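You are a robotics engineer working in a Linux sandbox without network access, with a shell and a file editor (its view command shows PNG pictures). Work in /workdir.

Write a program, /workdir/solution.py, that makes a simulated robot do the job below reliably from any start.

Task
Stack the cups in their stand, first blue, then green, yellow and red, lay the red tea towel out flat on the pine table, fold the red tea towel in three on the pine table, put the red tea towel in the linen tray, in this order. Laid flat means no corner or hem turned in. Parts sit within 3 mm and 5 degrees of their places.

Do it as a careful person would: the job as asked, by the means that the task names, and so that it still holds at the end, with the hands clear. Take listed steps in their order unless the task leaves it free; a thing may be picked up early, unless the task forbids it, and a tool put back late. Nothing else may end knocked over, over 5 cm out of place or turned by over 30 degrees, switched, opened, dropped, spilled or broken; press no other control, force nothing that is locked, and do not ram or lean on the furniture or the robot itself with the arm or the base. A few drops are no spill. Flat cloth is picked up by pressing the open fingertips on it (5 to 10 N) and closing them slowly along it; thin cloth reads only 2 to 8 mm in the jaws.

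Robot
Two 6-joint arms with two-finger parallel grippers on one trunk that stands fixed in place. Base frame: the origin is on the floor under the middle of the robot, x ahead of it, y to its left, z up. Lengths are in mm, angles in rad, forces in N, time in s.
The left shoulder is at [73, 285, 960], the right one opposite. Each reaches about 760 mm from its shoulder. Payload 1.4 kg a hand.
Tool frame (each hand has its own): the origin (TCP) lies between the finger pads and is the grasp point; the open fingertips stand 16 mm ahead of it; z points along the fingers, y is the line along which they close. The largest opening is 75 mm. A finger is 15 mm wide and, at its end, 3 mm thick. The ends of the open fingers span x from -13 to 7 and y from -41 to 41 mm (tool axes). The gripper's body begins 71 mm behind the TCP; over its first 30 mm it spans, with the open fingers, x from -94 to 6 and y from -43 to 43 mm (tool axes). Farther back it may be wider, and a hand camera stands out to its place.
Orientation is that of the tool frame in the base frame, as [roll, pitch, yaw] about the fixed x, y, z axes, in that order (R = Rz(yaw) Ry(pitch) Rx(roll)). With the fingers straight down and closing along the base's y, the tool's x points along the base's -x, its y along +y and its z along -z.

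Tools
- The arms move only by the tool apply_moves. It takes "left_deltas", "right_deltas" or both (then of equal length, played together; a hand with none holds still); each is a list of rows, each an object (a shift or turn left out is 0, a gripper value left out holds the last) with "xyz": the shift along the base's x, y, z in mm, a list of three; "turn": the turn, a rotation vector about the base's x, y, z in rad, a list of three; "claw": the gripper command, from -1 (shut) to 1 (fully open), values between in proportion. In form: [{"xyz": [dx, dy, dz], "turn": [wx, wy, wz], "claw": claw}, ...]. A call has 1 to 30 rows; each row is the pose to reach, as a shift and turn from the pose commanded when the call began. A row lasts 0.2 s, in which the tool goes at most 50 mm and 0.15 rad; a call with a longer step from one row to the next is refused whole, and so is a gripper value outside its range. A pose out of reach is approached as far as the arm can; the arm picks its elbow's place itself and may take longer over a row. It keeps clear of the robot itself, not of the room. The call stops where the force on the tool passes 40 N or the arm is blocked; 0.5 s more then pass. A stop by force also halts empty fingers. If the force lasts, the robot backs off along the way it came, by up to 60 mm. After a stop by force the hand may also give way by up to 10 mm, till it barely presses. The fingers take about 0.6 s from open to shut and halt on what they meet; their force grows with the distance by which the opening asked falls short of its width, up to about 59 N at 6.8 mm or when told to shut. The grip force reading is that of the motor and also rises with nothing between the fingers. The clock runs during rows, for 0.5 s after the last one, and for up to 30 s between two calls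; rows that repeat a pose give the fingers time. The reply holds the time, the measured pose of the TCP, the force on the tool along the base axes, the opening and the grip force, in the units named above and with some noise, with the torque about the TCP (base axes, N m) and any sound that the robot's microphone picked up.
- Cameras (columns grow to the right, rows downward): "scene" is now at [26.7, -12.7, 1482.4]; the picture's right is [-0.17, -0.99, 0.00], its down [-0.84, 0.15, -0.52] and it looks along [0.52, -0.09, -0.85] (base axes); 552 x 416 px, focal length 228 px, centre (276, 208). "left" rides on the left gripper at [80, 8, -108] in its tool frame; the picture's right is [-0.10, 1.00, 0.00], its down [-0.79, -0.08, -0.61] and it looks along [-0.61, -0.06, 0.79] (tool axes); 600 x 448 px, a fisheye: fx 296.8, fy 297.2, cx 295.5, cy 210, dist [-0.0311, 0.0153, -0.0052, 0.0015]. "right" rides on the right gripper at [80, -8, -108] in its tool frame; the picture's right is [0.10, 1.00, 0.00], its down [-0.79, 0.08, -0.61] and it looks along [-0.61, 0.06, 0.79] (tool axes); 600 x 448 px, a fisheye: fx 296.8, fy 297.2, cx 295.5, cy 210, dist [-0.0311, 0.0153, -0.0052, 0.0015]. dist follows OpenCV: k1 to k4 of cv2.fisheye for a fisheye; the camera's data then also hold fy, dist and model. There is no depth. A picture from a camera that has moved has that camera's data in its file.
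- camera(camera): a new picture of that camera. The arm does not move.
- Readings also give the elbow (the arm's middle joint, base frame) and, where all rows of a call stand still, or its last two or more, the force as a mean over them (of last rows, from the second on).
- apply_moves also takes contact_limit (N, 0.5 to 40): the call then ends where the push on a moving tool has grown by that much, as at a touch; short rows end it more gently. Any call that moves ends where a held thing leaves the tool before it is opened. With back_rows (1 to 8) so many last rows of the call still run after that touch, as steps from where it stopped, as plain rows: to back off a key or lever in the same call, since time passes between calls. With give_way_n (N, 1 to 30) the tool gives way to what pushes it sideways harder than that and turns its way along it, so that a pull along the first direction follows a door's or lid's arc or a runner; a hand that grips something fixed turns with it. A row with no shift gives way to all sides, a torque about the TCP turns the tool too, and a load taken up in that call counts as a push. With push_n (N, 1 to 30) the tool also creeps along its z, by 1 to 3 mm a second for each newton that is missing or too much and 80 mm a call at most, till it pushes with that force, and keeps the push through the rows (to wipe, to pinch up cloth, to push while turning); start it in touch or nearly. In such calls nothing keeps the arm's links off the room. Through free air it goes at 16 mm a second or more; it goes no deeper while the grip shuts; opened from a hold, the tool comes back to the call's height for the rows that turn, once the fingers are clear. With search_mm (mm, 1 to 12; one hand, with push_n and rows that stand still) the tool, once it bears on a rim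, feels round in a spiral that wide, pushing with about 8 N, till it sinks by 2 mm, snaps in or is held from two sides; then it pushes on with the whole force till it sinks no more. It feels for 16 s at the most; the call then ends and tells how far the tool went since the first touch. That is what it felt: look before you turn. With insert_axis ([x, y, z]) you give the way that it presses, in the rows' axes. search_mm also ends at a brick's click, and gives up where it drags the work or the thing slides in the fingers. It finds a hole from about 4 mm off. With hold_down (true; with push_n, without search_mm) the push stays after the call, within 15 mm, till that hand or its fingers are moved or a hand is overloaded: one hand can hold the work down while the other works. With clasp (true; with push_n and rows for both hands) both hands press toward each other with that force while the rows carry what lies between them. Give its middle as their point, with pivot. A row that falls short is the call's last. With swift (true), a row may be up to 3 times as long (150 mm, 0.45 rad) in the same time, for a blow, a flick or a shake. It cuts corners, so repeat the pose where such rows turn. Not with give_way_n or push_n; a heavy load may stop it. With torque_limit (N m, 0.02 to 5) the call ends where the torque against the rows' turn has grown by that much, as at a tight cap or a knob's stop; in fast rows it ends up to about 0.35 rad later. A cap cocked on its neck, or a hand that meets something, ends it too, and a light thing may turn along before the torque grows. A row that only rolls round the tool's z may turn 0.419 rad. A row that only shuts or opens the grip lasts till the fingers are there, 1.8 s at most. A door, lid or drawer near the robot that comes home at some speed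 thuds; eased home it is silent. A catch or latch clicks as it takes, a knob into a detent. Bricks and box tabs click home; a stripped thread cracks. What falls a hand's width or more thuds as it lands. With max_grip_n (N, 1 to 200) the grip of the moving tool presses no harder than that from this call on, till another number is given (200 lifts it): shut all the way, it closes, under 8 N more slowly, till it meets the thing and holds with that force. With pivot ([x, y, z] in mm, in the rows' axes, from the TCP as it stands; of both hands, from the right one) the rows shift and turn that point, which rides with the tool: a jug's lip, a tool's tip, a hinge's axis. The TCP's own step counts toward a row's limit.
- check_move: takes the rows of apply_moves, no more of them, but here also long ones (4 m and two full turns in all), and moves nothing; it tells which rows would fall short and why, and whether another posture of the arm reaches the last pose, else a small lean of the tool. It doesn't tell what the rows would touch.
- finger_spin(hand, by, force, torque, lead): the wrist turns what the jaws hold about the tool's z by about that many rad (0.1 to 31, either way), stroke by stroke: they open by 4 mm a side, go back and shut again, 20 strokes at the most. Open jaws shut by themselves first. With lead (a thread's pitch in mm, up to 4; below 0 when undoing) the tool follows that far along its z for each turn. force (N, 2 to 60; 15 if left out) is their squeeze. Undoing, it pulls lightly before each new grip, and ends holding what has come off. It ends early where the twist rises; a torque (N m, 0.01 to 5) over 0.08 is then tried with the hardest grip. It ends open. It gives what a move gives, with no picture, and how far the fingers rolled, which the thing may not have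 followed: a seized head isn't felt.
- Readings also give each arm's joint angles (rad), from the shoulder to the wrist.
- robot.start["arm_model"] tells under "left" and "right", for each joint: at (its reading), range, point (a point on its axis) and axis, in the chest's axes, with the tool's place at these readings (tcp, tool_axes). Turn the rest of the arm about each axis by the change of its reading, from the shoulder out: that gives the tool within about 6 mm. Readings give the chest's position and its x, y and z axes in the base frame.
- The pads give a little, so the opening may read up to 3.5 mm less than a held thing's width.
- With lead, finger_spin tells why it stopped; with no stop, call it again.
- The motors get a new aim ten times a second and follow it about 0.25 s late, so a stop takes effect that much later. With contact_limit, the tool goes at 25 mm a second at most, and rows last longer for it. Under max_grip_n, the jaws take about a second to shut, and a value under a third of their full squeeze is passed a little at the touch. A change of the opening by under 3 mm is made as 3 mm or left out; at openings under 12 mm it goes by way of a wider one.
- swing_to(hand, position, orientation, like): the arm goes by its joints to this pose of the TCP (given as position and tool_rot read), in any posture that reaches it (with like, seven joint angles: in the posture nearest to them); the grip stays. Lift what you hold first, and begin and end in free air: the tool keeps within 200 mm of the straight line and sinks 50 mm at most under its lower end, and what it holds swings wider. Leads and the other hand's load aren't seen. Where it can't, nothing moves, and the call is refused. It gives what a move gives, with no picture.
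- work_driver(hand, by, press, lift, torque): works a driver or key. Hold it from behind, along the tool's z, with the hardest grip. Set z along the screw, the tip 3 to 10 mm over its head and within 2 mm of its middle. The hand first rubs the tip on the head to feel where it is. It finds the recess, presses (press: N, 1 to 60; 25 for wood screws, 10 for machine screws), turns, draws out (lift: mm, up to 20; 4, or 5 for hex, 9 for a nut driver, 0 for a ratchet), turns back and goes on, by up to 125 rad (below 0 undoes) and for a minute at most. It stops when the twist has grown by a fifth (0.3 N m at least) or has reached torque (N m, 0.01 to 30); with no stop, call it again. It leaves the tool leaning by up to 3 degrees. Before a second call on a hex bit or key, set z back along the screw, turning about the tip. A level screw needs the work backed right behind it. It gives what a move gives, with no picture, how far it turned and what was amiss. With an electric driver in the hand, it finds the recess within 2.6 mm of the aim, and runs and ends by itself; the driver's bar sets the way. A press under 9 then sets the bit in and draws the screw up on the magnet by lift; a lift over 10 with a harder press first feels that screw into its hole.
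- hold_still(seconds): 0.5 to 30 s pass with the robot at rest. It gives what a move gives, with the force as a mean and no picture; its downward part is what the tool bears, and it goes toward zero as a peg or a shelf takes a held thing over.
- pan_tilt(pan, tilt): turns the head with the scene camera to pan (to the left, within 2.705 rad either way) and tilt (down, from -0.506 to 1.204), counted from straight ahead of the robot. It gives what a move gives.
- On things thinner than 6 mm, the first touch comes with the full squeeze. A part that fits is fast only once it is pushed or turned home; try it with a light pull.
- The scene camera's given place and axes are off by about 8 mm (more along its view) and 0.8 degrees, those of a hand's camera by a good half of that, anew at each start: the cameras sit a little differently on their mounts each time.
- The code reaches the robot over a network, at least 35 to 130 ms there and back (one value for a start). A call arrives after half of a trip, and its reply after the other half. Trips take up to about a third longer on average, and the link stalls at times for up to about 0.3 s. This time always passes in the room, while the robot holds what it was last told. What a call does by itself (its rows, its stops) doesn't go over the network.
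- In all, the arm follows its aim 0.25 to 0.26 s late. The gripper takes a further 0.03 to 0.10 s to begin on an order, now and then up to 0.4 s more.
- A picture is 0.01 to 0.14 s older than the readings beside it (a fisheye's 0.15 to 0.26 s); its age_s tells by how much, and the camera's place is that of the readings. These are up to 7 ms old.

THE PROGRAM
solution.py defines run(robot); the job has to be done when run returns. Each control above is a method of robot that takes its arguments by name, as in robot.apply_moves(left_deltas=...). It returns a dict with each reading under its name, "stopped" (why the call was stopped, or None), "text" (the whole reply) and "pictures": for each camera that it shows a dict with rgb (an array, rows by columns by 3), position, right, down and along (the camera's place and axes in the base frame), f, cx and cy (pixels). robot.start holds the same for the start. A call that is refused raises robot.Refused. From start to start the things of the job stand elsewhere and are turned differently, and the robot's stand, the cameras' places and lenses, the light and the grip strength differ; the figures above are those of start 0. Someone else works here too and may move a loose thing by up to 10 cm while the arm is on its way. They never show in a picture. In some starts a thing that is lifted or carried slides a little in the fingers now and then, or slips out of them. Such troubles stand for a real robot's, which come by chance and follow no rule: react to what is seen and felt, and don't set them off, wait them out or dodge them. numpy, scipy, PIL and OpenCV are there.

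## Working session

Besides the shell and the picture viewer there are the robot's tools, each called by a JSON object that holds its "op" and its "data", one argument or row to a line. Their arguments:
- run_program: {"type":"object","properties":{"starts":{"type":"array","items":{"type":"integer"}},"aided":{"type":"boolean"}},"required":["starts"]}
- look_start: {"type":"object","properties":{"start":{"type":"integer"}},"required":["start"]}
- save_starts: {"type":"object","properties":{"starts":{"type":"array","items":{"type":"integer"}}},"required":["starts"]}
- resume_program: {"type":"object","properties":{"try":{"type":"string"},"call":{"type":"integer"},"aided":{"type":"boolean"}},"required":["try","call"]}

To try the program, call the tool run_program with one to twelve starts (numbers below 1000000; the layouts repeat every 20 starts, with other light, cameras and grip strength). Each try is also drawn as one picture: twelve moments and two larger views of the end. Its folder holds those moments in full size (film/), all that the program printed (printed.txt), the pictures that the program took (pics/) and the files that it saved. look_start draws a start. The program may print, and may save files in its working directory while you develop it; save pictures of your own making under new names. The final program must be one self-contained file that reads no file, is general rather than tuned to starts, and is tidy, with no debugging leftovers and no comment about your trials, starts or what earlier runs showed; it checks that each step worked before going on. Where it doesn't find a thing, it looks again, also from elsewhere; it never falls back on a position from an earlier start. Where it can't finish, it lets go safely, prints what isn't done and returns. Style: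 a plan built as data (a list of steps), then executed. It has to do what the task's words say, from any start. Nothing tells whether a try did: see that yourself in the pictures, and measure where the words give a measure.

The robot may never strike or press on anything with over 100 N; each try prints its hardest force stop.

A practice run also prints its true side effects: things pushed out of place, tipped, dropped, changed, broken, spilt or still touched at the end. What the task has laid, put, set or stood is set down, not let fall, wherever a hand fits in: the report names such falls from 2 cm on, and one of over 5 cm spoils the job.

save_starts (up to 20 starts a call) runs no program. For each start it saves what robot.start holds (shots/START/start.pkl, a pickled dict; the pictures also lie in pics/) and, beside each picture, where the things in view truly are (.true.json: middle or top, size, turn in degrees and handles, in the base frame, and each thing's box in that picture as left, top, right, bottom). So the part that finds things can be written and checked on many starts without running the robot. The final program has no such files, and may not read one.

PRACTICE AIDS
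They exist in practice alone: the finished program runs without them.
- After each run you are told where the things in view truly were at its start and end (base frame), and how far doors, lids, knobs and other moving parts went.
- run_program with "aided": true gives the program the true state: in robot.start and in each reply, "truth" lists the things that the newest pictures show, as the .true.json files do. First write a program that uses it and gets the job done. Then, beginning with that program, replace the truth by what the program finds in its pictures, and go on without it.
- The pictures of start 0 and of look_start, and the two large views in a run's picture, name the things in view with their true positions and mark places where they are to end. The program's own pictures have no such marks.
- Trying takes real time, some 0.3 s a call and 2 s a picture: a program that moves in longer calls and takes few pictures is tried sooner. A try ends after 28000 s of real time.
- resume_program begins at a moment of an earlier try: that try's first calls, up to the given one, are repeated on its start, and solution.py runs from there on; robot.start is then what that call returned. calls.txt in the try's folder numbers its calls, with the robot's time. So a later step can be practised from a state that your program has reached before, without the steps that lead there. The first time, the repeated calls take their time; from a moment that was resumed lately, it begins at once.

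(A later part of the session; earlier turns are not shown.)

```bash
cd /workdir; cat src/k_towel.py
```

```text
# ---------------------------------------------------------------- spreading, folding and putting away the towel

TOWEL_LENGTH, TOWEL_WIDTH = 2 * TOWEL_HALF
PACKET_HALF = TOWEL_HALF / [3, 1]
HANG_Z, NEAREST_X, CROWN_YAW = TOUCH_Z + 490, 240.0, deg(20)
PINCH_OPENING, PINCH_FORCE, SMOOTH_FORCE = 46.0, 9.0, 4.0
HEM_INSET, HEM_LENGTHS, BLUNTEST, LEAST_DIAGONAL = 10.0, (180.0, 315.0), deg(158), 400.0
FLAW, MENDS, MOST_TRIES = 9.5, 4, 60
CREASE_INSET, RIB_OPENING, RIB_AHEAD = 30.0, 75.0, 14.0
CREASE_PATH = [(150, 140)], [(102, 94), (68, 62)], [(29, 20), (19, 8)]


@dataclass
class Corner:
    """A corner of the towel's outline, the way out of it, and where and how to pinch beside it.
    A pinch that makes a crease keeps to its heading, and can only move inward, along or across it."""
    tip: np.ndarray
    outward: np.ndarray
    inset: np.ndarray
    yaw: float
    feed: np.ndarray = None
    inward: np.ndarray = None
    angle: float = np.pi / 2

    def spot(self, depth):
        if self.inward is None:
            return Spot(self.tip + self.inset - depth * self.outward, self.yaw)
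        return Spot(self.tip + self.inset + depth * self.inward, self.yaw, play=deg(13))


class Launderer:
    """Works on the towel in the lane between the tray and the stand, its length pointing ahead."""

    def __init__(self, worker):
        self.worker, self.rig, self.hands = worker, worker.rig, Pincher(worker)
        self.near = self.middle = None
        self.doubted = False

    @property
    def room(self):
        return self.worker.room

    def find_lane(self):
        """The table's near edge, and the middle of a lane that keeps off the tray and the stand."""
        room = self.room
        self.hands.mind_room()
        self.near = room.table.centre[0] - TABLE_HALF[0] + 4
        heights, middles = room.heights({"towel"}, 0.0), np.arange(-200.0, 250.0, 4.0)
        things = (heights > TABLE_Z + 3) & (room.table.outside(room.grid) < -5) & (room.grid[..., 0] > MOUNT_FRONT)
        gaps = np.abs(room.grid[things][:, 1] - middles[:, None]) - TOWEL_HALF[1]
        tall = gaps[:, heights[things] > TRAY_TOP].min(1, initial=np.inf)
        cost = 4 * np.maximum(26 - gaps.min(1), 0) + 3 * np.maximum(45 - tall, 0) + np.maximum(105 - tall, 0)
        self.middle = middles[(cost + 0.1 * np.abs(middles)).argmin()]

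    def place(self, ahead, left, height):
        """A point given from the middle of the lane's near end."""
        return np.array([self.near + ahead, self.middle + left, TOUCH_Z + height])

    def in_lane(self, span, *path):
        """Stages for both hands in the lane, from pairs of x and height."""
        return [abreast(self.place(x - self.near, 0, height), span) for x, height in path]

    def outline(self, view, area):
        outline = Outline(view, area, [cup.world(CUP_HULL) for colour, cup in self.room.all_cups().items() if colour == "red"])
        return None if outline.border is None else outline

    def survey(self, whole=True):
        """The towel as the scene camera sees it; with whole, the things round it are found anew too."""
        table, view = self.room.table, self.rig.look("scene")
        if whole:
            self.worker.follow_stock(view)
            self.find_lane()
        outline = self.outline(view, Slab(table.centre, table.yaw, table.half + 30, CLOTH_Z))
        if outline is None:
            raise Failure("the towel is not to be seen")
        self.room.heap[:] = 0
        self.room.heap[self.room.cells(outline.points)] = 70 if outline.size < 0.35 else 35
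        trace("SURVEY", outline.size, 2 * outline.rectangle().half, outline.flaw(TOWEL_HALF).gap, outline.shortfall(PACKET_HALF), "lane", self.middle, truth_text())
        return outline

    def sharpen(self, hand, corner, doubt):
        """Measures a corner anew with a hand's camera; False if it is not within the doubt of its place."""
        outline = self.outline(self.rig.look(hand), Slab(corner.tip[:2], 0.0, np.full(2, doubt + 50), CLOTH_Z))
        tip = outline and outline.extreme(corner.outward, corner.tip, doubt + 25)
        trace("sharpen", hand, corner.tip, None if tip is None else tip - corner.tip)
        if tip is None or length(tip - corner.tip) > doubt:
            return False
        corner.tip, corner.angle = tip, outline.angle(tip, 14.0)
        return True

    def spots_for(self, corners, deeper=0.0):
        """Where to pinch beside the corners: a little farther in, if a hand has no room there."""
        spots = {hand: self.hands.on_floor(corner.spot(deeper)) for hand, corner in corners.items()}
        for hand, corner in corners.items():
            for depth in deeper + np.array([0, 8, 16, 28, 42]):
                spots[hand] = self.hands.on_floor(corner.spot(depth))
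                if self.hands.can_pinch(hand, spots):
                    break
            else:
                raise Slip("the %s hand has no room to pinch" % hand)
        return spots

    def take(self, corners, opening=PINCH_OPENING, force=PINCH_FORCE):
        """Pinches the towel beside the corners, one for each hand; a miss is tried again farther in.
        Where a hand's camera does not bear a corner out, the scene camera is asked once more."""
        missing = corners
        for tries in range(4):
            self.hands.hover(self.spots_for(missing))
            agreed = [self.sharpen(hand, corner, 25.0) for hand, corner in missing.items()]
            if not tries:
                self.doubted = not (all(agreed) or self.doubted)
                if self.doubted:
                    raise Slip("the towel is not where it was")
            feeds = {hand: corner.feed for hand, corner in missing.items() if corner.feed is not None}
            self.hands.pinch(self.spots_for(missing, 4.0 * tries), opening + 6 * tries, force + tries, feeds)
            missing = {hand: corner for hand, corner in corners.items() if hand not in self.hands.holders}
            if not missing:
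                return
            self.hands.let_go(missing)
        raise Slip("the fingers do not catch the towel")

    def end_corners(self, outline, facing):
        """The corners of the side that faces a heading, for both hands; None if it is no short hem."""
        one, way = outline.extreme(heading(facing - deg(45))), heading(facing + deg(45))
        others = [peak for peak in outline.peaks(way)
                  if HEM_LENGTHS[0] < length(peak - one) < HEM_LENGTHS[1] and outline.angle(peak) < BLUNTEST]
        trace("end", np.degrees(facing), one, *(others or [one])[:1], length((others or [one])[0] - one), np.degrees([outline.angle(tip) for tip in [one] + others[:1]]))
        if not others or outline.angle(one) > BLUNTEST:
            return None
        tips = sorted((one, outline.extreme(way, others[0], 20.0)), key=lambda tip: -tip[1])
        across = unit(tips[0] - tips[1])
        yaw = wrap(bearing(across) - np.pi / 2)
        body = -heading(yaw) * np.sign(np.cos(yaw - facing))
        return {hand: Corner(tip, unit(SIDE[hand] * across - body), HEM_INSET * body - 24 * SIDE[hand] * across, yaw,
                             -SIDE[hand] * across) for hand, tip in zip(HANDS, tips)}

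    def put_down(self):
        """Lays whatever the hands still hold in the lane, and takes them away."""
        hands = self.hands
        holders = hands.holding(hands.holders)
        idle = [hand for hand in hands.spots if hand not in holders]
        if idle:
            hands.let_go(idle)
            hands.park(idle)
        if holders and max(hands.spots[hand].point[2] for hand in holders) > TOUCH_Z + 60:
            for point in (170, 0, 400), (170, 0, 200), (230, 0, 35):
                stage = abreast(self.place(*point), 200.0 * (len(holders) - 1))
                with suppress(Slip):
                    hands.glide({hand: stage[hand] for hand in holders}, free=False)
        if holders:
            hands.let_go(holders)
        hands.park()

    def take_anywhere(self, hand, outline):
        """Pinches the towel where it lies thickest, if possible well away from the tray's rim."""
        hands = self.hands
        points = sorted(outline.inmost(), key=lambda point: abs(self.room.tray.outside(point)) < 60)
        spots = (hands.on_floor(Spot(point, -SIDE[hand] * deg(30))) for point in points)
        spot = first(spot for spot in spots if hands.can_pinch(hand, {hand: spot}))
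        for opening in (50.0, 65.0, 75.0) if spot else ():
            hands.hover({hand: spot})
            hands.pinch({hand: spot}, opening, 3.0 if outline.size < 0.3 else PINCH_FORCE)
            if hands.holders:
                return
            hands.let_go([hand])
        raise Slip("the fingers do not catch the towel")

    def shift_aside(self):
        """Lifts the heap and piles it up again on the free spot that is farthest to the left."""
        hands, room = self.hands, self.room
        outline = self.survey()
        spots = room.table.grid(10.0, 110.0).reshape(-1, 3)
        spots = spots[(room.heights({"towel"}, 100.0)[room.cells(spots)] <= TABLE_Z) & (spots[:, 0] < 540)]
        if not len(spots):
            raise Failure("there is no room to put the towel aside")
        spot = Spot(spots[(spots[:, 1] - 0.1 * np.abs(spots[:, 0] - self.near - 200)).argmax()])
        try:
            self.take_anywhere("left", outline)
            hands.carry({"left": hands.spots["left"].at(330)}, {"left": spot.at(360)}, {"left": spot.at(45)})
            hands.let_go(["left"])
        finally:
            self.put_down()
        self.worker.search()

    def trail(self, holder, hang=480, last=190):
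        """Trails the hanging towel over the table so that its lowest corner is left lying free;
        returns the way in which that tail points."""
        side = SIDE[holder]
        start, end = self.place(75, -20 - side * 85, hang), self.place(380, 25 + side * 95, last)
        self.hands.carry({holder: Spot(self.place(170, 0, hang + 40))}, {holder: Spot(start + 30 * UP)}, step=26.0)
        self.hands.carry({holder: Spot(start)}, {holder: Spot(end)})
        return unit(level(start - end))

    def take_tail(self, hand, way):
        outline = self.survey(whole=False)
        tip = outline.extreme(way)
        outward = unit(tip - outline.around(tip, 70.0).mean(0))
        self.doubted = True
        self.take({hand: Corner(tip, outward, -20 * outward, bearing(-outward))})

    def release(self, hand):
        self.hands.let_go([hand])
        self.hands.park([hand])

    def hand_over(self, giver):
        """Lets the towel hang from the other hand alone."""
        side = SIDE[giver]
        self.hands.carry({giver: Spot(self.place(160, side * 140, 350)), OTHER[giver]: Spot(self.place(160, -side * 50, 500))})
        self.release(giver)

    def take_corner(self, outline):
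        """Gets a corner into the right hand, for the lowest point of a hanging towel is one."""
        self.take_anywhere("left", outline)
        way = self.trail("left", 370, 70)
        self.release("left")
        try:
            self.take_tail("right", way)
        except Slip:
            self.put_down()
            self.take_tail("left", way)
            self.take_tail("right", self.trail("left"))
            self.hand_over("left")

    def take_diagonal(self):
        """Gets the corner opposite to the right hand's into the other hand; returns their span."""
        for holder in ("right", "left", "right"):
            self.take_tail(OTHER[holder], self.trail(holder))
            self.hands.carry(abreast(self.place(220, 60, 400), 380, 0.0, deg(20)))
            span = self.hands.stretch(505)
            trace("DIAGONAL", span, truth_text())
            trace("peek", self.rig.look("scene"))
            if span > LEAST_DIAGONAL:
                return span
            self.hand_over(holder)
            self.hands.shake()
        raise Slip("no two opposite corners were found")

    def lay_crown(self, outline):
        """Lays the towel down from two opposite corners. It then lies doubled along its diagonal,
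        as a rule with a short hem free on the right."""
        self.take_corner(outline)
        span = self.take_diagonal()
        end = self.place(min(205, 425 - self.near), -125, 14) + span / 2 * heading(CROWN_YAW + np.pi / 2)
        stages = [abreast(end + ahead * heading(CROWN_YAW) + height * UP, span, CROWN_YAW, deg(20))
                  for ahead, height in ((285, 300), (260, 235), (0, 0))]
        x, y, _ = stages[-1]["left"].point
        stages[-1]["left"].point[:] = max(x, self.near + 45), y - max(self.near + 45 - x, 0) / 4, TRAY_TOP + 25
        self.hands.carry(*stages)
        self.hands.let_go(HANDS)

    def hang(self, x):
        """Lifts the towel clear of the table by the held hem, and draws that taut; returns its span."""
        span = min(self.hands.span(), 240.0)
        middle = (self.hands.spots["left"].point + self.hands.spots["right"].point) / 2
        self.hands.carry(*self.in_lane(span - 12, ((middle[0] + self.near + 250) / 2, 250), (x, HANG_Z - TOUCH_Z)), step=26.0)
        span = self.hands.stretch(320) + 2
        trace("HANG", span)
        trace("peek", self.rig.look("scene"))
        return span

    def lay_toward(self, corners):
        """Hangs the towel by the corners, drags it toward the robot, so that its far end lies smooth,
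        and drops the rest on it."""
        self.take(corners)
        span, last = self.hang(590.0), max(NEAREST_X, self.near + 25)
        self.hands.carry(*self.in_lane(span, (650, 470), (last, 190), (last + 60, 14)))
        self.hands.let_go(HANDS)

    def lay_away(self, corners):
        """Hangs the towel by its far corners and lays it out, drawing it up over the table's edge."""
        wanted = self.near + TOWEL_LENGTH + 12
        inset = np.clip(wanted - self.farthest(TOWEL_WIDTH - 2 * PINCH_OPENING), HEM_INSET, 45)
        for corner in corners.values():
            corner.inset = corner.inset - (inset - HEM_INSET) * heading(corner.yaw)
        self.take(corners)
        span = self.hang(self.near + 90)
        far = min(wanted - inset, self.farthest(span))
        trace("away", wanted, far, inset, span)
        self.hands.carry(*self.in_lane(span, (self.near - 25, 470), (self.near - 15, 400), (self.near + 200, 200),
                                       (far - 70, 35), (far, 6)), step=18.0)
        self.hands.smooth_out({hand: heading(SIDE[hand] * np.pi / 2) for hand in HANDS},
                              min((TOWEL_WIDTH - span) / 2 + 12, 75.0), SMOOTH_FORCE)

    def farthest(self, span):
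        """How far ahead both hands can bring their fingertips down with their elbows still bent."""
        for x in np.arange(770.0, 600.0, -5.0):
            spots = self.in_lane(span, (x, 0))[0]
            postures = [self.hands.posture(hand, spots) for hand in HANDS]
            if all(q is not None and q[2] > 0.72 for q in postures):
                return x
        return 600.0

    def mend_corner(self, towel, flaw):
        """Draws the towel in from a corner, which rolls out what is turned under there,
        and then draws that corner out to its place."""
        signs, gap = np.sign(towel.local(flaw.place)), flaw.gap + CORNER_ROUNDING
        hand, place = "left" if signs[1] > 0 else "right", towel.world(towel.half * signs)
        outward = unit(towel.world(signs) - towel.world([0, 0]))
        corner = Corner(flaw.border, outward, -18 * outward, towel.yaw)
        self.hands.hover(self.spots_for({hand: corner}))
        self.sharpen(hand, corner, 20.0)
        trace("MEND", hand, signs, gap, np.degrees(corner.angle))
        if corner.angle > deg(112):
            self.hands.wipe(hand, Spot(place - (2 * gap + 14) * outward, towel.yaw), -(2 * gap + 6) * outward, SMOOTH_FORCE)
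            corner.tip = place - 2 * gap * outward
            self.hands.hover(self.spots_for({hand: corner}))
            self.sharpen(hand, corner, 45.0)
        self.hands.wipe(hand, Spot(corner.tip + corner.inset, towel.yaw), place + 5 * outward - corner.tip, SMOOTH_FORCE)

    def lies_flat(self, outline, slack=0.0):
        return (outline.size > 0.925 - slack / 400 and outline.flaw(TOWEL_HALF).gap < FLAW + slack
                and self.room.table.outside(outline.border).max() < 6 + slack)

    def lies_folded(self, outline, slack=0.0):
        return 0.28 < outline.size < 0.39 + slack / 400 and outline.shortfall(PACKET_HALF) < 17 + slack

    def lies_in_tray(self, outline):
        sides = np.sort(2 * outline.rectangle().half)
        trace("TRAY", self.room.tray.outside(outline.border).max(), sides, self.room.tray.local(outline.points.mean(0)))
        return self.room.tray.outside(outline.border).max() < 12 and 0.28 < outline.size < 0.42 and sides[1] > 260

    def spread(self):
        """Lays the towel by one end and then by the other, for the free end straightens as it hangs."""
        facing, lays, mends = None, 0, 0
        for tries in range(MOST_TRIES):
            outline = self.survey()
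            if self.lies_flat(outline, min(tries // 8, 4) + 2 * (mends == MENDS)):
                return
            towel, flaw = outline.fitted(TOWEL_HALF), outline.flaw(TOWEL_HALF)
            mendable = outline.size > 0.88 and flaw.gap < 40 and length(towel.half - np.abs(towel.local(flaw.place))) < 50
            facing = np.pi if facing is None and outline.size > 0.85 else facing
            hopeful = facing is not None and lays < 6 and outline.size > (0.76 if facing == np.pi else 0.3)
            corners = hopeful and self.end_corners(outline, facing)
            try:
                if mendable and mends < MENDS:
                    trace("DO", "mend")
                    mends += 1
                    self.mend_corner(towel, flaw)
                elif corners:
                    trace("DO", "away" if facing == 0 else "toward")
                    lays, mends = lays + 1, 0
                    self.lay_away(corners) if facing == 0 else self.lay_toward(corners)
                    facing = np.pi if facing == 0 else 0
                else:
                    trace("DO", "crown")
                    facing, lays = CROWN_YAW - deg(56), 0
                    self.lay_crown(outline)
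                self.hands.park()
            except Slip as slip:
                trace("SLIP", slip)
                facing, lays, mends = None if self.hands.holders else facing, lays + 1, MENDS
                self.put_down()
        raise Failure("the towel does not lie flat")

    def fold(self):
        """Pinches a crease across the towel a third of the way along, draws the towel back within
        easy reach, and lays the crease on the far hem, which leaves three layers."""
        hands, outline = self.hands, self.survey()
        if not self.lies_flat(outline, 8.0):
            raise Slip("the towel does not lie flat")
        towel = outline.rectangle()
        ahead, left = heading(towel.yaw), heading(towel.yaw + np.pi / 2)

        def corner(hand, x, end, along):
            side = SIDE[hand]
            return Corner(towel.world([x, side * towel.half[1]]), unit(end * ahead + side * left),
                          along * ahead - CREASE_INSET * side * left, towel.yaw + np.pi / 2, inward=-side * left)

        self.take({hand: corner(hand, -towel.half[0], -1, towel.half[0] * 2 / 3) for hand in HANDS})
        span, aside = hands.span(), np.mean([towel.local(spot.point)[1] for spot in hands.spots.values()])
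        far = max(self.near + 190, 470.0) - towel.centre[0]

        def stage(hem, yaw, back, height):
            return abreast(at_height(hem - back * heading(yaw) + aside * left, TOUCH_Z + height), span, yaw, turn=np.pi / 2)

        hands.carry({hand: Spot(spot.point - 30 * ahead, spot.yaw).at(150) for hand, spot in hands.spots.items()},
                    stage(towel.world([far, 0]), towel.yaw, 190, 160), step=16.0)
        trace("peek", self.rig.look("scene"))
        ends = {hand: corner(hand, far, 1, 0.0) for hand in HANDS}
        for path in CREASE_PATH:
            for hand in HANDS:
                self.sharpen(hand, ends[hand], 55.0)
            trace("far", truth_text())
            hem, yaw = (ends["left"].tip + ends["right"].tip) / 2, bearing(ends["left"].tip - ends["right"].tip) - np.pi / 2
            hands.carry(*[stage(hem, yaw, back, height) for back, height in path], step=14.0)
        trace("laid", *[err(self.rig, hand) for hand in HANDS])
        trace("peek", self.rig.look("left"))
        hands.let_go(HANDS, 26.0)
        hands.park()
        if not self.lies_folded(self.survey()):
            raise Slip("the towel is not folded in three")

    def carry_packet(self, packet):
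        """Pinches a rib across one end of the folded towel, and lays the towel lengthwise into the tray."""
        hands = self.hands
        ahead, left, inset = heading(packet.yaw), heading(packet.yaw + np.pi / 2), RIB_OPENING / 2 + 6
        rib = Corner(packet.world(packet.half), unit(ahead + left), (RIB_AHEAD - packet.half[0]) * ahead - inset * left,
                     packet.yaw, inward=-left)
        self.take({"left": rib}, RIB_OPENING, PINCH_FORCE + 5)
        hang = TOWEL_WIDTH - (rib.tip - hands.spots["left"].point) @ left - RIB_OPENING / 2
        hands.carry({"left": Spot(packet.world([0, 30], TOUCH_Z + 160), packet.yaw)},
                    {"left": Spot(packet.world([0, -20], TOUCH_Z + hang + 60), packet.yaw)}, step=18.0)
        self.worker.follow_stock(self.rig.look("scene"))
        tray = self.room.tray
        last = TOWEL_HALF[1] - hang + 12

        def over(x, height):
            point = tray.world([x, 9.0], TOUCH_Z + height)
            return {"left": Spot(point, tray.yaw + np.pi / 2, np.clip((point[0] + 0.7 * height - 480) / 260, 0, 1.3))}

        hands.carry(over(0, hang + 60), over(last + hang + 34, hang + 55))
        trace("peek", self.rig.look("scene"))
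        hands.carry(over(last + hang + 14, hang + 10), over(last + 56, 72), over(last + 88, 14), over(last + 2, 10), step=16.0)
        hands.smooth_out({"left": -1.3 * heading(tray.yaw)}, RIB_OPENING, 3.0)
        hands.park()

    def put_away(self):
        for _ in range(4):
            outline = self.survey()
            if self.lies_in_tray(outline):
                return
            if not self.lies_folded(outline, 4.0):
                break
            try:
                self.carry_packet(outline.packet())
            except Slip as slip:
                trace("SLIP", slip)
                self.put_down()
        raise Slip("the towel does not lie folded in the tray")
```

```bash
cd /workdir; cat src/i_pinching.py src/j_outline.py src/l_plan.py
```

```text
# ---------------------------------------------------------------- handling cloth

OTHER = {"left": "right", "right": "left"}
SIDE = {"left": 1, "right": -1}
FINGER_END = np.array([2.0, 0.0, 16.0])
TOUCH_Z = TABLE_Z + 6
JOINT_STIFFNESS = 1000 * np.array([80.0, 80.0, 80.0, 10.0, 10.0, 10.0])
HELD_OPENING, WIPE_OPENING = 0.8, 14.0
POSTURES = sorted((0.8 * toe ** 2 + lean ** 2, toe, lean)
                  for toe, lean in product(deg(np.arange(-96, 97, 6)), deg(np.arange(-24, 118, 3))))
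PINCH_POSTURES = [(cost, toe, lean) for cost, toe, lean in POSTURES if abs(toe) < deg(55) and lean < deg(64)]


class Spot(NamedTuple):
    """A place for the fingertips. They close across the heading yaw, give or take the play;
    tilt swings them ahead of the robot."""
    point: np.ndarray
    yaw: float = 0.0
    tilt: float = 0.0
    play: float = np.pi

    def at(self, height):
        return self._replace(point=at_height(self.point, TOUCH_Z + height))

    def by(self, shift):
        return self._replace(point=self.point + shift)


def abreast(middle, span, yaw=0.0, toe=0.0, turn=0.0):
    """Spots for both hands side by side, facing yaw; each hand toes in, and both turn, by the angles given."""
    across = heading(yaw + np.pi / 2)
    return {hand: Spot(middle + SIDE[hand] * span / 2 * across, yaw + turn - SIDE[hand] * toe) for hand in HANDS}


def elbow_room(hand, spots):
    """The way to the other hand, and how far this one may reach out along it."""
    if OTHER[hand] not in spots:
        return UP, np.inf
    gap = level(spots[OTHER[hand]].point - spots[hand].point)
    own, other = (hand_points(50.0) @ tool(spots[name].yaw).T @ unit(gap) for name in (hand, OTHER[hand]))
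    return unit(gap), (length(gap) + own.max() + other.min()) / 2 - 9


class Pincher:
    """Takes hold of cloth and moves it."""

    def __init__(self, worker):
        self.worker, self.rig, self.arms = worker, worker.rig, worker.arms
        self.spots, self.holders = {}, set()
        self.heights = None

    def mind_room(self):
        self.heights = self.worker.room.heights({"towel"}, 8.0)
        self.heights[self.heights <= BOARD_TOP] = TABLE_Z - 8

    def posture(self, hand, spots, postures=POSTURES, margin=0.07):
        """Joint angles that put the fingertips on the hand's spot: as upright and as true to its heading
        as the room, the other hand and an easy bend of the elbow allow. None if there are none."""
        point, yaw, tilt, play = spots[hand]
        way, room = elbow_room(hand, spots)
        points, least, best = np.vstack([hand_points(50.0), FINGER_END]), np.inf, None
        for cost, toe, lean in (posture for posture in postures if abs(posture[1]) < play):
            if cost > least:
                break
            axes = rot([0, -tilt, 0]) @ tool(yaw + toe, lean)
            pose = point - axes @ FINGER_END + 5 * abs(np.sin(lean)) * UP, axes
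            q = self.arms[hand].solve(pose)
            cost += 4 * max(EASY_ELBOW - q[2], 0) ** 2
            if (cost < least and joint_margin(q) > margin and ((carried(pose, points) - point) @ way).max() < room
                    and self.worker.fits(hand, pose, self.heights, points, 2.0, margin)):
                least, best = cost, q
        return best

    def can_pinch(self, hand, spots):
        return self.posture(hand, {**self.spots, **spots}, PINCH_POSTURES) is not None

    def on_floor(self, spot):
        return spot.at(self.worker.room.floor(spot.point) - TABLE_Z)

    def fingertips(self, hand):
        return carried(self.arms[hand].pose, FINGER_END)

    def joints(self, hand):
        """Joint angles for the hand's spot, or for one a little above it."""
        for rise in (0, 10, 20, 45):
            q = self.posture(hand, {**self.spots, hand: self.spots[hand].by(rise * UP)})
            if q is not None:
                return q
        raise Slip("the %s hand cannot reach %s" % (hand, np.round(self.spots[hand].point)))

    def glide(self, *stages, step=22.0, opening=None, free=True):
        """Takes the fingertips along straight lines through the stages, each a spot for every hand."""
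        tracks, before = {hand: [self.arms[hand].goal] for hand in stages[0]}, dict(self.spots)
        try:
            for stage in stages:
                parts = int(max(length(spot.point - self.spots[hand].point) for hand, spot in stage.items()) / 45) + 1
                first = dict(self.spots)
                for share in np.linspace(0, 1, parts + 1)[1:]:
                    self.spots.update({hand: Spot(*(a + share * (b - a) for a, b in zip(first[hand], spot)))
                                       for hand, spot in stage.items()})
                    goals = {hand: self.joints(hand) for hand in stage}
                    rows = max(max(length(forward(hand, q)[0] - forward(hand, tracks[hand][-1])[0]) / step,
                                   np.abs(q - tracks[hand][-1]).max() / (0.006 * step)) for hand, q in goals.items())
                    for hand, q in goals.items():
                        tracks[hand] += list(np.linspace(tracks[hand][-1], q, max(round(rows), 1) + 1)[1:])
        except Slip:
            self.spots = before
            raise
        claws = None if opening is None else {hand: [claw_for(opening)] for hand in tracks}
        done = self.rig.follow({hand: track[1:] for hand, track in tracks.items()}, claws, free)
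        if not done:
            self.spots.update({hand: self.spots[hand]._replace(point=self.fingertips(hand)) for hand in tracks})
        return done

    def carry(self, *stages, step=20.0):
        """A glide during which the cloth has to stay in the fingers."""
        for _ in range(3):
            done = self.glide(*stages, step=step, free=False)
            if self.holding(self.holders) != self.holders:
                break
            if done:
                return
            hand = min(stages[0])
            stages = stages[np.argmin([length(stage[hand].point - self.spots[hand].point) for stage in stages]):]
        raise Slip("the towel slipped")

    def moved(self, hands, shift):
        return {hand: self.spots[hand].by(shift) for hand in hands}

    def hover(self, spots):
        """Brings the open hands to where their fingers point at the spots from a little way off."""
        self.spots.update({hand: spot.by(10 * UP) for hand, spot in spots.items()})
        poses = {hand: self.arms[hand].pose_at(self.joints(hand)) for hand in spots}
        poses = {hand: shifted(pose, 10 * UP - 85 * pose[1][:, 2]) for hand, pose in poses.items()}
        self.spots.update({hand: spots[hand]._replace(point=carried(pose, FINGER_END)) for hand, pose in poses.items()})
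        self.rig.follow({hand: self.worker.route(hand, pose) for hand, pose in poses.items()}, {hand: [1.0] for hand in spots})

    def bear(self, hand, force, shifts):
        """Joint aims that take the goal through the shifts and press the fingertips down without
        letting them slide."""
        arm = self.arms[hand]
        track = [arm.solve(shifted(arm.pose_at(arm.goal), shift)) for shift in shifts]
        arm.goal = track[-1]
        give = jacobian(hand, arm.goal)[:3].T @ -UP / JOINT_STIFFNESS
        return [aim + part * give for aim, part in zip(arm.aims(track)[0], np.broadcast_to(force, len(track)))]

    def press(self, hands, force):
        """Presses the fingertips down on their spots, going deeper till the table is felt."""
        for hand in hands:
            self.arms[hand].goal = self.joints(hand)
        done = self.rig.send({hand: self.bear(hand, force * np.linspace(0, 1, 4), np.zeros((4, 3))) for hand in hands})
        for _ in range(3):
            hands = [hand for hand in hands if self.arms[hand].force[2] < 0.55 * force]
            if not done or not hands:
                break
            done = self.rig.send({hand: self.bear(hand, force, [-3.5 * UP]) for hand in hands})
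        return done

    def stroke(self, shifts, force, *openings):
        """Moves the pressing fingertips along the cloth, a row for each opening."""
        shares = np.linspace(0, 1, len(openings) + 1)[1:, None]
        self.spots.update({hand: self.spots[hand].by(shift) for hand, shift in shifts.items()})
        return self.rig.send({hand: self.bear(hand, force, shares * shift) for hand, shift in shifts.items()},
                             {hand: [claw_for(opening) for opening in openings] for hand in shifts})

    def work_fingers(self, hands, *openings):
        return self.rig.call([{hand: (self.arms[hand].aim, claw_for(opening)) for hand in hands} for opening in openings], {})

    def pinch(self, spots, opening, force, feeds=None):
        """Presses the fingertips on the cloth, shuts them and lifts them a little. While it shuts,
        a hand moves along its feed, so that one finger leaves the cloth under it where it is."""
        self.glide({hand: spot.by(55 * UP) for hand, spot in spots.items()}, opening=opening)
        pressed = self.glide({hand: spot.by(8 * UP) for hand, spot in spots.items()}, step=13.0, free=False)
        self.spots.update(spots)
        pressed = self.press(spots, force if pressed else force / 2)
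        trace("pressed", *[err(self.rig, hand) for hand in spots])
        if not (pressed and feeds and self.stroke({hand: feeds[hand] * opening / 2 for hand in spots}, force, 0.0, 0.0)):
            self.work_fingers(spots, 0.0)
        trace("pinched", *[err(self.rig, hand) for hand in spots])
        for _ in range(2):
            if self.glide({hand: self.spots[hand].at(30) for hand in spots}, step=12.0, free=False):
                break
        self.holders |= self.holding(spots)
        for hand in spots: trace("PINCH", hand, opening, force, bool(feeds), "roll %.0f lean %.0f elbow %.2f" % (np.degrees(self.arms[hand].q[5]), np.degrees(np.arccos(-self.arms[hand].pose[1][2, 2])), self.arms[hand].q[2]), self.arms[hand].opening)

    def holding(self, hands):
        return {hand for hand in hands if self.arms[hand].opening > HELD_OPENING}

    def rise(self, hands):
        self.holders -= set(hands)
        with suppress(Slip):
            self.glide(self.moved(hands, 25 * UP), self.moved(hands, 90 * UP), step=18.0, free=False)

    def let_go(self, hands, opening=40.0):
        self.work_fingers(hands, opening / 2, opening)
        self.rise(hands)

    def smooth_out(self, ways, opening, force):
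        """Lets go with the fingertips on the table, so that the outer finger draws the pleat out."""
        self.spots.update({hand: self.on_floor(self.spots[hand]) for hand in ways})
        self.press(ways, force)
        trace("smooth", *[err(self.rig, hand) for hand in ways])
        openings = np.linspace(0, opening, 5)
        if not self.stroke({hand: way * opening / 2 for hand, way in ways.items()}, force, *openings[1:]):
            self.work_fingers(ways, opening)
        trace("smoothed", *[err(self.rig, hand) for hand in ways])
        self.rise(ways)

    def wipe(self, hand, spot, shift, force):
        """Draws the cloth over the table with the shut fingertips."""
        spot = self.on_floor(spot)
        if not (self.can_pinch(hand, {hand: spot}) and self.can_pinch(hand, {hand: spot.by(shift)})):
            raise Slip("the %s hand has no room to wipe" % hand)
        self.glide({hand: spot.by(45 * UP)}, opening=WIPE_OPENING)
        self.glide({hand: spot.by(8 * UP)}, step=13.0, free=False)
        self.spots[hand] = spot
        if self.press([hand], force):
            trace("wipe", err(self.rig, hand))
            self.stroke({hand: shift}, force, *[WIPE_OPENING] * int(length(shift) / 8 + 2))
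        trace("wiped", shift, err(self.rig, hand))
        self.rise([hand])

    def shake(self):
        """Shakes the hanging cloth out."""
        self.rig.call([{hand: (shifted(self.arms[hand].aim, -drop * UP), None) for hand in self.holders}
                       for drop in (120, 120, 0, 0) * 4], {"swift": True})

    def park(self, hands=HANDS):
        self.spots = {hand: spot for hand, spot in self.spots.items() if hand not in hands}
        self.worker.park(hands)

    def span(self):
        return length(self.spots["left"].point - self.spots["right"].point)

    def stretch(self, most):
        """Parts the hands till the cloth between them pulls; returns how far apart they then are."""
        while True:
            across = unit(self.spots["left"].point - self.spots["right"].point)
            apart = length(self.fingertips("left") - self.fingertips("right"))
            trace("stretch", self.span(), apart, self.arms["left"].opening, self.arms["right"].opening)
            if self.span() - apart > 14 or self.span() > most:
                return apart
            self.carry({hand: self.spots[hand].by(13 * SIDE[hand] * across) for hand in HANDS}, step=14.0)


# ---------------------------------------------------------------- the towel as it lies

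TOWEL_HALF = np.array([225.0, 150.0])
CLOTH_Z, PLAN_STEP, BORDER_STEP, CORNER_ROUNDING = TABLE_Z + 2, 2.0, 3.0, 5.0


class Flaw(NamedTuple):
    """A place on a rectangle's rim, the nearest point of the towel's border, and the gap between them."""
    place: np.ndarray
    border: np.ndarray
    gap: float


def disc(radius):
    size = 2 * int(round(radius / PLAN_STEP)) + 1
    return cv2.getStructuringElement(cv2.MORPH_ELLIPSE, (size, size))


class Outline:
    """The towel from above, as one picture shows it. size is the share of its full area that it covers."""

    def __init__(self, view, area, hidden=()):
        self.grid = area.grid(PLAN_STEP)
        seen = view.look(clear_of(view, hidden), self.grid) > 0.99
        red = blur(view.look(redness(view).astype(np.float32), self.grid), 0.7) * seen
        red = red > np.clip(0.27 * np.percentile(red, 99), 0.09, 0.22)
        solid = cv2.morphologyEx(red.astype(np.uint8), cv2.MORPH_OPEN, disc(2))
        self.mask = largest(cv2.morphologyEx(solid, cv2.MORPH_CLOSE, disc(12)))
        self.size = self.mask.sum() * PLAN_STEP ** 2 / (4 * TOWEL_HALF.prod())
        self.points = self.grid[self.mask]
        self.border = self.trace_border() if self.size > 0.004 else None

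    def trace_border(self):
        cells = max(cv2.findContours(self.mask.astype(np.uint8), cv2.RETR_EXTERNAL, cv2.CHAIN_APPROX_NONE)[0], key=len)[:, 0]
        points = ndimage.gaussian_filter1d(self.grid[cells[:, 1], cells[:, 0]], 1.0, 0, mode="wrap")
        way = np.r_[0, np.cumsum(length(np.diff(points, axis=0)))]
        return np.array([np.interp(np.arange(0, way[-1], BORDER_STEP), way, values) for values in points.T]).T

    def extreme(self, way, near=None, reach=50.0):
        """The point of the border that lies farthest along a way, of those near a point; or None."""
        border = self.border if near is None else self.border[length(level(self.border - near)) < reach]
        if not len(border):
            return None
        depth = border @ way
        return border[depth > depth.max() - 1.5].mean(0)

    def peaks(self, way):
        """The points of the border that stand out along a way, the farthest first."""
        depth = self.border @ way
        tops = np.flatnonzero(depth == ndimage.maximum_filter1d(depth, 21, mode="wrap"))
        return self.border[tops[np.argsort(-depth[tops])]]

    def around(self, point, radius=60.0):
        return self.points[length(level(self.points - point)) < radius]

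    def angle(self, tip, radius=60.0):
        """The angle that the cloth fills round a point of the border."""
        return 2 * len(self.around(tip, radius)) * (PLAN_STEP / radius) ** 2

    def inmost(self):
        """Points of the towel, those deepest within its outline first."""
        depth = ndimage.distance_transform_edt(self.mask)[::6, ::6]
        return self.grid[::6, ::6][depth > 0][np.argsort(-depth[depth > 0])]

    def rectangle(self):
        """The smallest rectangle round the towel, its x along the side that points ahead."""
        centre, sides, angle = cv2.minAreaRect(self.border[:, :2].astype(np.float32))
        quarters = int(round(angle / 90))
        return Slab(np.array(centre), deg(angle - 90 * quarters), np.roll(sides, quarters) / 2 + PLAN_STEP / 2, CLOTH_Z)

    def packet(self):
        """That rectangle with its y along the long side, to the left or toward the robot."""
        fitted = self.rectangle()
        return fitted if fitted.half[1] > fitted.half[0] else Slab(fitted.centre, fitted.yaw + np.pi / 2, fitted.half[::-1], CLOTH_Z)

    def shortfall(self, half):
        """How far the border is from a packet of the given size, where it is so most."""
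        fitted = self.packet()
        rim = Slab(fitted.centre, fitted.yaw, half, CLOTH_Z)
        gaps = cdist(rim.world(rim.rim(4.0, 0.0)[0]), self.border)
        return float(max(gaps.min(1).max(), gaps.min(0).max()))

    def fitted(self, half):
        """The rectangle of about the given size that most of the border follows."""
        def slab(x):
            return Slab(x[:2], x[2] / 200, half - x[3], CLOTH_Z)

        rough = self.rectangle()
        return slab(least_squares(lambda x: np.r_[slab(x).outside(self.border), 3 * (x[3] - 3)],
                                  np.r_[rough.centre, 200 * rough.yaw, 3.0], loss="cauchy", f_scale=2.0, max_nfev=25).x)

    def flaw(self, half):
        """Where the border stays farthest from that rectangle, whose corners a picture shows rounded."""
        fitted = self.fitted(half)
        rim = fitted.rim(4.0, 0.0)[0]
        gaps = cdist(fitted.world(rim), self.border)
        excess = gaps.min(1) - np.maximum(CORNER_ROUNDING - length(fitted.half - np.abs(rim)) / 2, 0)
        worst = excess.argmax()
        return Flaw(fitted.world(rim[worst]), self.border[gaps[worst].argmin()], float(max(excess[worst], gaps.min(0).max())))


# ---------------------------------------------------------------- the plan

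class Step(NamedTuple):
    """A part of the job. Its action checks its own result. After a mishap, clear sets down what is
    held and takes the hands away; redo names the step from which the work can be taken up again."""
    name: str
    action: Callable
    clear: Callable = None
    redo: str = None


def make_plan(worker):
    launderer = Launderer(worker)
    stacker = Stacker(worker, launderer.shift_aside)
    spread = "lay the towel out flat"
    return [Step("find the things on the table", worker.calibrate),
            *[Step("stack the %s cup" % colour, partial(stacker.stack, colour), stacker.clear) for colour in CUP_CHROMA],
            Step(spread, launderer.spread, launderer.put_down),
            Step("fold the towel in three", launderer.fold, launderer.put_down, spread),
            Step("put the towel in the tray", launderer.put_away, launderer.put_down, spread)]


def attempt(name, action):
    """Does an action; returns what went wrong, or None."""
    try:
        action()
    except Exception as trouble:
        print("Could not %s: %s" % (name, trouble))
        trace("TROUBLE", name, trouble, "" if isinstance(trouble, Failure) else _tb.format_exc())
        return trouble
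    trace("DONE", name)
    return None


def execute(plan, setbacks=4):
    """Does the steps in their order; returns the names of those that are left undone."""
    names, index = [step.name for step in plan], 0
    while index < len(plan):
        step = plan[index]
        trouble = attempt(step.name, step.action)
        if trouble is None:
            index += 1
            continue
        stuck = step.clear and attempt("clear the hands", step.clear)
        if stuck or not (isinstance(trouble, Slip) and step.redo and setbacks):
            break
        index, setbacks = names.index(step.redo), setbacks - 1
    return names[index:]


def run(robot):
    undone = execute(make_plan(Worker(robot)))
    print("Not done: " + "; ".join(undone) if undone else "The job is done.")
```

```bash
cd /workdir; grep -n -v "^.*peek" runs/042_start152/trace.txt | sed -n '1,400p' | awk 'NR>=0' | grep -n -E "SURVEY|PINCH|SLIP|DO |pressed|pinched|DIAGONAL|sharpen" | sed -n '1,90p' | cut -c1-260
```

```text
137:137:169 350s SURVEY 0.2 [190.8 181.6] 157.38 81.83 lane 0.0 TRUE 0.22 top 815 [[489,31,746],[443,-110,742],[501,-166,755],[566,-4,741]] sides [148  82 175  85]
138:138:169 350s DO crown
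139:139:173 358s pressed pos [511.4 -63.6 766.9] err [ 3.1 -4.   3.5] rot [-1.  -0.7  0.1] F [-3.8  3.1  4.5] open 50.5
140:140:174 364s pinched pos [511.5 -65.5 766.1] err [ 3.2 -5.9  2.8] rot [-1.6 -0.5  0.2] F [-3.1  2.6  4.3] open 3.7
141:141:175 366s PINCH left 50.0 3.0 False roll -14 lean 29 elbow 1.08 3.6
142:142:181 385s SURVEY 0.23 [349.3 153.7] 289.91 78.89 lane 0.0 TRUE 0.24 top 813 [[367,57,753],[505,27,741],[580,81,741],[469,62,745]] sides [142  92 113 102]
143:143:183 390s sharpen right [377.4  53.8 742. ] [-2.5  2.3  0. ]
144:144:186 394s pressed pos [391.7  56.  764.2] err [-1.6 -2.9  1.1] rot [-0.4  0.4 -0. ] F [ 1.7  0.9 13.1] open 45.6
145:145:187 396s pinched pos [393.   56.9 764.2] err [-0.3 -2.   1.1] rot [ 0.1  0.5 -0.3] F [-1.8 -1.5 12.2] open 3.0
146:146:188 398s PINCH right 46.0 9.0 False roll 36 lean 11 elbow 1.05 3.0
147:147:191 410s SURVEY 0.28 [381.2 153.4] 119.98 59.27 lane 0.0 TRUE 0.22 top 955 [[557,-70,934],[490,-17,741],[402,67,741],[557,-60,776]] sides [211 122 203 158]
148:148:193 414s sharpen left [392.2  46.6 742. ] [2.3 0.9 0. ]
149:149:196 419s pressed pos [412.1  44.4 763. ] err [-1.2  1.8  0.1] rot [0.4 0.2 0.2] F [-2.7  0.1 11.4] open 45.5
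150:150:197 424s pinched pos [413.2  46.9 763. ] err [-0.1  4.3  0.1] rot [ 1.1 -0.2  0.2] F [ 0.9 -1.3 12. ] open 3.5
151:151:198 426s PINCH left 46.0 9.0 False roll -26 lean 9 elbow 1.47 3.3
154:154:200 433s DIAGONAL 384.07 TRUE 0.22 top 954 [[557,-70,934],[490,-17,741],[402,67,741],[557,-59,775]] sides [211 122 203 159]
155:156:209 456s SURVEY 0.22 [367.9 140.2] 127.23 73.63 lane 0.0 TRUE 0.19 top 967 [[518,-38,742],[636,159,842],[558,123,852],[437,10,743]] sides [250  86 198  94]
156:157:211 461s sharpen right [412.8  28.6 742. ] [-11.2  19.9   0. ]
157:158:217 466s pressed pos [410.1  31.8 857.9] err [ 0.2 -0.3  0.2] rot [ 0. -0.  0.] F [-0.3 -0.1 -0.9] open 45.9
158:159:218 468s pinched pos [410.1  31.8 857.9] err [ 0.2 -0.3  0.2] rot [ 0. -0.  0.] F [0.  0.1 0. ] open 0.0
159:160:220 469s PINCH right 46.0 9.0 False roll 20 lean 15 elbow 1.10 0.0
160:161:225 474s sharpen right [401.6  48.5 742. ] [-0.6  0.5  0. ]
161:162:231 479s pressed pos [404.1  47.3 866.5] err [-0.5  0.3  0.4] rot [-0.  0. -0.] F [ 1.7  1.6 -0.4] open 52.0
162:163:232 481s pinched pos [404.   47.4 866.2] err [-0.6  0.4  0.1] rot [-0.   0.1  0.1] F [-0.4  1.2  0.3] open 0.0
163:164:236 484s PINCH right 52.0 10.0 False roll 23 lean 17 elbow 1.08 0.0
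164:165:241 489s sharpen right [401.  49. 742.] [ 0.5 -0.   0. ]
165:166:247 495s pressed pos [400.4  50.3 864.9] err [-0.1  0.1  0.1] rot [-0.  0. -0.] F [1.2 0.6 1. ] open 58.0
166:167:248 496s pinched pos [400.4  50.3 864.8] err [-0.1  0.1 -0. ] rot [-0.  0. -0.] F [-0.2 -0.1 -1. ] open 0.0
167:168:250 498s PINCH right 58.0 11.0 False roll 23 lean 16 elbow 1.08 0.0
168:169:255 503s sharpen right [401.5  49.  742. ] [-0.2  0.6  0. ]
169:170:261 508s pressed pos [400.3  48.9 866.5] err [-0.2  0.4 -0.2] rot [ 0.  -0.   0.1] F [-1.7 -2.7 -1. ] open 64.0
170:171:262 510s pinched pos [400.3  49.  866.7] err [-0.2  0.5 -0. ] rot [ 0.  -0.   0.1] F [-0.5  0.4  0.2] open 0.0
171:172:264 512s PINCH right 64.0 12.0 False roll 23 lean 16 elbow 1.06 0.0
172:173:267 514s SLIP the fingers do not catch the towel
177:178:278 550s SURVEY 0.17 [206.9 152.7] 173.78 87.41 lane 0.0 TRUE 0.17 top 814 [[462,-38,741],[445,26,765],[399,51,779],[389,-6,745]] sides [70 54 67 80]
178:179:278 550s DO crown
179:180:282 560s pressed pos [441.2 -14.5 767.2] err [-0.1 -0.1  4.3] rot [ 0.2  0.3 -0.1] F [-3.5  1.8  6.2] open 50.0
180:181:283 562s pinched pos [444.4 -13.6 770.6] err [3.  0.8 7.7] rot [ 0.2 -0.3  0. ] F [-0.8 -0.1  9.5] open 9.0
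181:182:284 564s PINCH left 50.0 3.0 False roll -15 lean 11 elbow 1.15 8.8
182:183:290 583s SURVEY 0.18 [249.7 136.6] 83.29 80.18 lane 0.0 TRUE 0.17 top 815 [[607,131,749],[589,133,787],[538,171,741],[491,119,745]] sides [ 42  78  70 117]
183:184:292 588s sharpen right [488.8 106.6 742. ] [-11.5  29.9   0. ]
184:185:295 593s pressed pos [497.8 111.  763.5] err [-2.1  1.2  0.7] rot [0.3 0.5 0.3] F [-1.7 -3.7 10.2] open 46.0
185:186:296 595s pinched pos [497.9 114.2 763.1] err [-2.1  4.5  0.3] rot [1.3 0.5 0.4] F [-3.5 -2.8 10.8] open 2.1
186:187:297 596s PINCH right 46.0 9.0 False roll 14 lean 38 elbow 1.02 2.1
187:188:300 609s SURVEY 0.3 [421.5 134.3] 77.55 59.75 lane 0.0 TRUE 0.24 top 949 [[472,-47,769],[328,5,744],[449,14,741],[592,-46,885]] sides [155 121 212 167]
188:189:302 613s sharpen left [331.3   7.5 742. ] [3.2 1.4 0. ]
189:190:308 619s pressed pos [349.7  -4.2 845.6] err [-0.3 -0.4  0.8] rot [ 0. -0. -0.] F [0.3 0.5 0. ] open 45.6
190:191:309 620s pinched pos [349.7  -4.1 845.4] err [-0.3 -0.4  0.6] rot [ 0. -0. -0.] F [ 0.3 -0.2  0.9] open 0.0
191:192:311 622s PINCH left 46.0 9.0 False roll -21 lean 4 elbow 1.37 0.0
192:193:316 626s sharpen left [334.5   8.9 742. ] [-0.6 -1.1  0. ]
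193:194:322 632s pressed pos [355.3  -4.7 843.7] err [ 0.1 -0.   0.4] rot [-0.  0. -0.] F [-0.7  0.5  0.3] open 52.0
194:195:323 633s pinched pos [355.3  -4.7 843.5] err [-0.  -0.   0.2] rot [ 0.   0.1 -0.1] F [-1.9  1.7  0.1] open 0.0
195:196:325 634s PINCH left 52.0 10.0 False roll -21 lean 4 elbow 1.35 0.0
196:197:330 640s sharpen left [333.9   7.8 742. ] [-0.6 -1.1  0. ]
197:198:336 645s pressed pos [359.8 -12.6 841.5] err [-0.2 -0.2  0.5] rot [-0.1 -0.  -0. ] F [ 1.6 -1.6 -0.7] open 58.0
198:199:337 646s pinched pos [359.8 -12.6 841. ] err [-0.2 -0.2 -0. ] rot [-0.1 -0.  -0.1] F [-0.6  0.2 -0.3] open 0.0
199:200:339 648s PINCH left 58.0 11.0 False roll -21 lean 7 elbow 1.36 0.0
200:201:344 653s sharpen left [333.2   6.8 742. ] [1.2 1.  0. ]
201:202:350 658s pressed pos [365.1 -14.9 841.8] err [ 0.  -0.1  0.5] rot [ 0. -0.  0.] F [-0.7 -0.1 -0.3] open 64.0
202:203:351 659s pinched pos [365.2 -14.8 841.7] err [ 0.1 -0.   0.4] rot [0.1 0.  0. ] F [ 0.9 -0.1  0.3] open 0.0
203:204:353 661s PINCH left 64.0 12.0 False roll -21 lean 8 elbow 1.34 0.0
204:205:356 664s SLIP the fingers do not catch the towel
210:211:384 683s SURVEY 0.13 [165.3 169.1] 105.17 104.13 lane 0.0 TRUE 0.28 top 795 [[481,-28,753],[329,1,744],[449,14,741],[556,-5,757]] sides [155 121 110  79]
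211:212:384 683s DO crown
212:213:392 688s pressed pos [372.  -18.3 878.7] err [0. 0. 0.] rot [0. 0. 0.] F [-2.6  2.5  0.6] open 50.0
213:214:393 689s pinched pos [373.5 -19.8 878.1] err [ 1.4 -1.5 -0.6] rot [-0.2 -0.2  0.1] F [-2.4  3.  -0.5] open 0.0
214:215:397 691s PINCH left 50.0 3.0 False roll -21 lean 7 elbow 1.16 0.0
215:216:408 698s pressed pos [375.2 -20.4 878.6] err [0. 0. 0.] rot [0. 0. 0.] F [-3.1  2.1 -0.3] open 65.0
216:217:409 700s pinched pos [375.5 -20.6 878.6] err [ 0.3 -0.2 -0. ] rot [-0.  -0.1 -0. ] F [-2.3  1.7  0. ] open 0.0
217:218:413 702s PINCH left 65.0 3.0 False roll -21 lean 7 elbow 1.14 0.0
218:219:424 710s pressed pos [375.4 -20.9 878.8] err [0. 0. 0.] rot [0. 0. 0.] F [-1.6  0.8  0.2] open 75.0
219:220:425 712s pinched pos [375.4 -20.9 878.8] err [ 0.1 -0.  -0. ] rot [-0.  0. -0.] F [-2.2  1.4  0.3] open 0.0
220:221:429 715s PINCH left 75.0 3.0 False roll -21 lean 7 elbow 1.14 0.0
221:222:432 718s SLIP the fingers do not catch the towel
228:229:451 729s SURVEY 0.13 [158.6 173.2] 367.45 102.55 lane 0.0 TRUE 0.28 top 795 [[481,-28,753],[329,1,744],[449,14,741],[556,-5,757]] sides [155 121 110  79]
229:230:451 729s DO crown
230:231:459 736s pressed pos [375.7 -21.5 878.9] err [-0.3 -0.3  0.3] rot [-0.   0.  -0.1] F [-0.1  0.2  0. ] open 50.0
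231:232:460 737s pinched pos [375.7 -21.5 878.9] err [-0.3 -0.3  0.3] rot [-0.   0.  -0.1] F [-0.4  0.2  0.2] open 0.0
232:233:464 740s PINCH left 50.0 3.0 False roll -21 lean 7 elbow 1.14 0.0
233:234:475 748s pressed pos [375.9 -21.3 878.2] err [0. 0. 0.] rot [0. 0. 0.] F [-1.2  2.3 -0.2] open 65.0
234:235:476 749s pinched pos [376.  -21.4 878.1] err [ 0.1 -0.1 -0.1] rot [-0.  0. -0.] F [-1.9  2.6 -0.1] open 0.0
235:236:480 753s PINCH left 65.0 3.0 False roll -21 lean 7 elbow 1.14 0.0
236:237:491 763s pressed pos [375.4 -21.6 879.1] err [-0.5 -0.   0.5] rot [ 0. -0. -0.] F [ 1.7 -1.5  0.4] open 75.0
237:238:492 764s pinched pos [375.3 -21.6 878.9] err [-0.6 -0.1  0.3] rot [ 0.  -0.  -0.1] F [ 1.4 -0.2 -0.3] open 0.0
238:239:496 767s PINCH left 75.0 3.0 False roll -21 lean 6 elbow 1.13 0.0
239:240:499 770s SLIP the fingers do not catch the towel
246:247:518 782s SURVEY 0.13 [190.  145.3] 360.7 97.29 lane 0.0 TRUE 0.28 top 795 [[481,-28,753],[329,1,744],[449,14,741],[556,-5,757]] sides [155 121 110  79]
247:248:518 782s DO crown
248:249:526 789s pressed pos [377.4 -23.1 878. ] err [0. 0. 0.] rot [0. 0. 0.] F [-1.5  1.5  0.8] open 50.0
249:250:527 791s pinched pos [377.4 -23.1 878. ] err [ 0.  0. -0.] rot [-0.  0. -0.] F [-1.3  0.9 -0.2] open 0.0
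```

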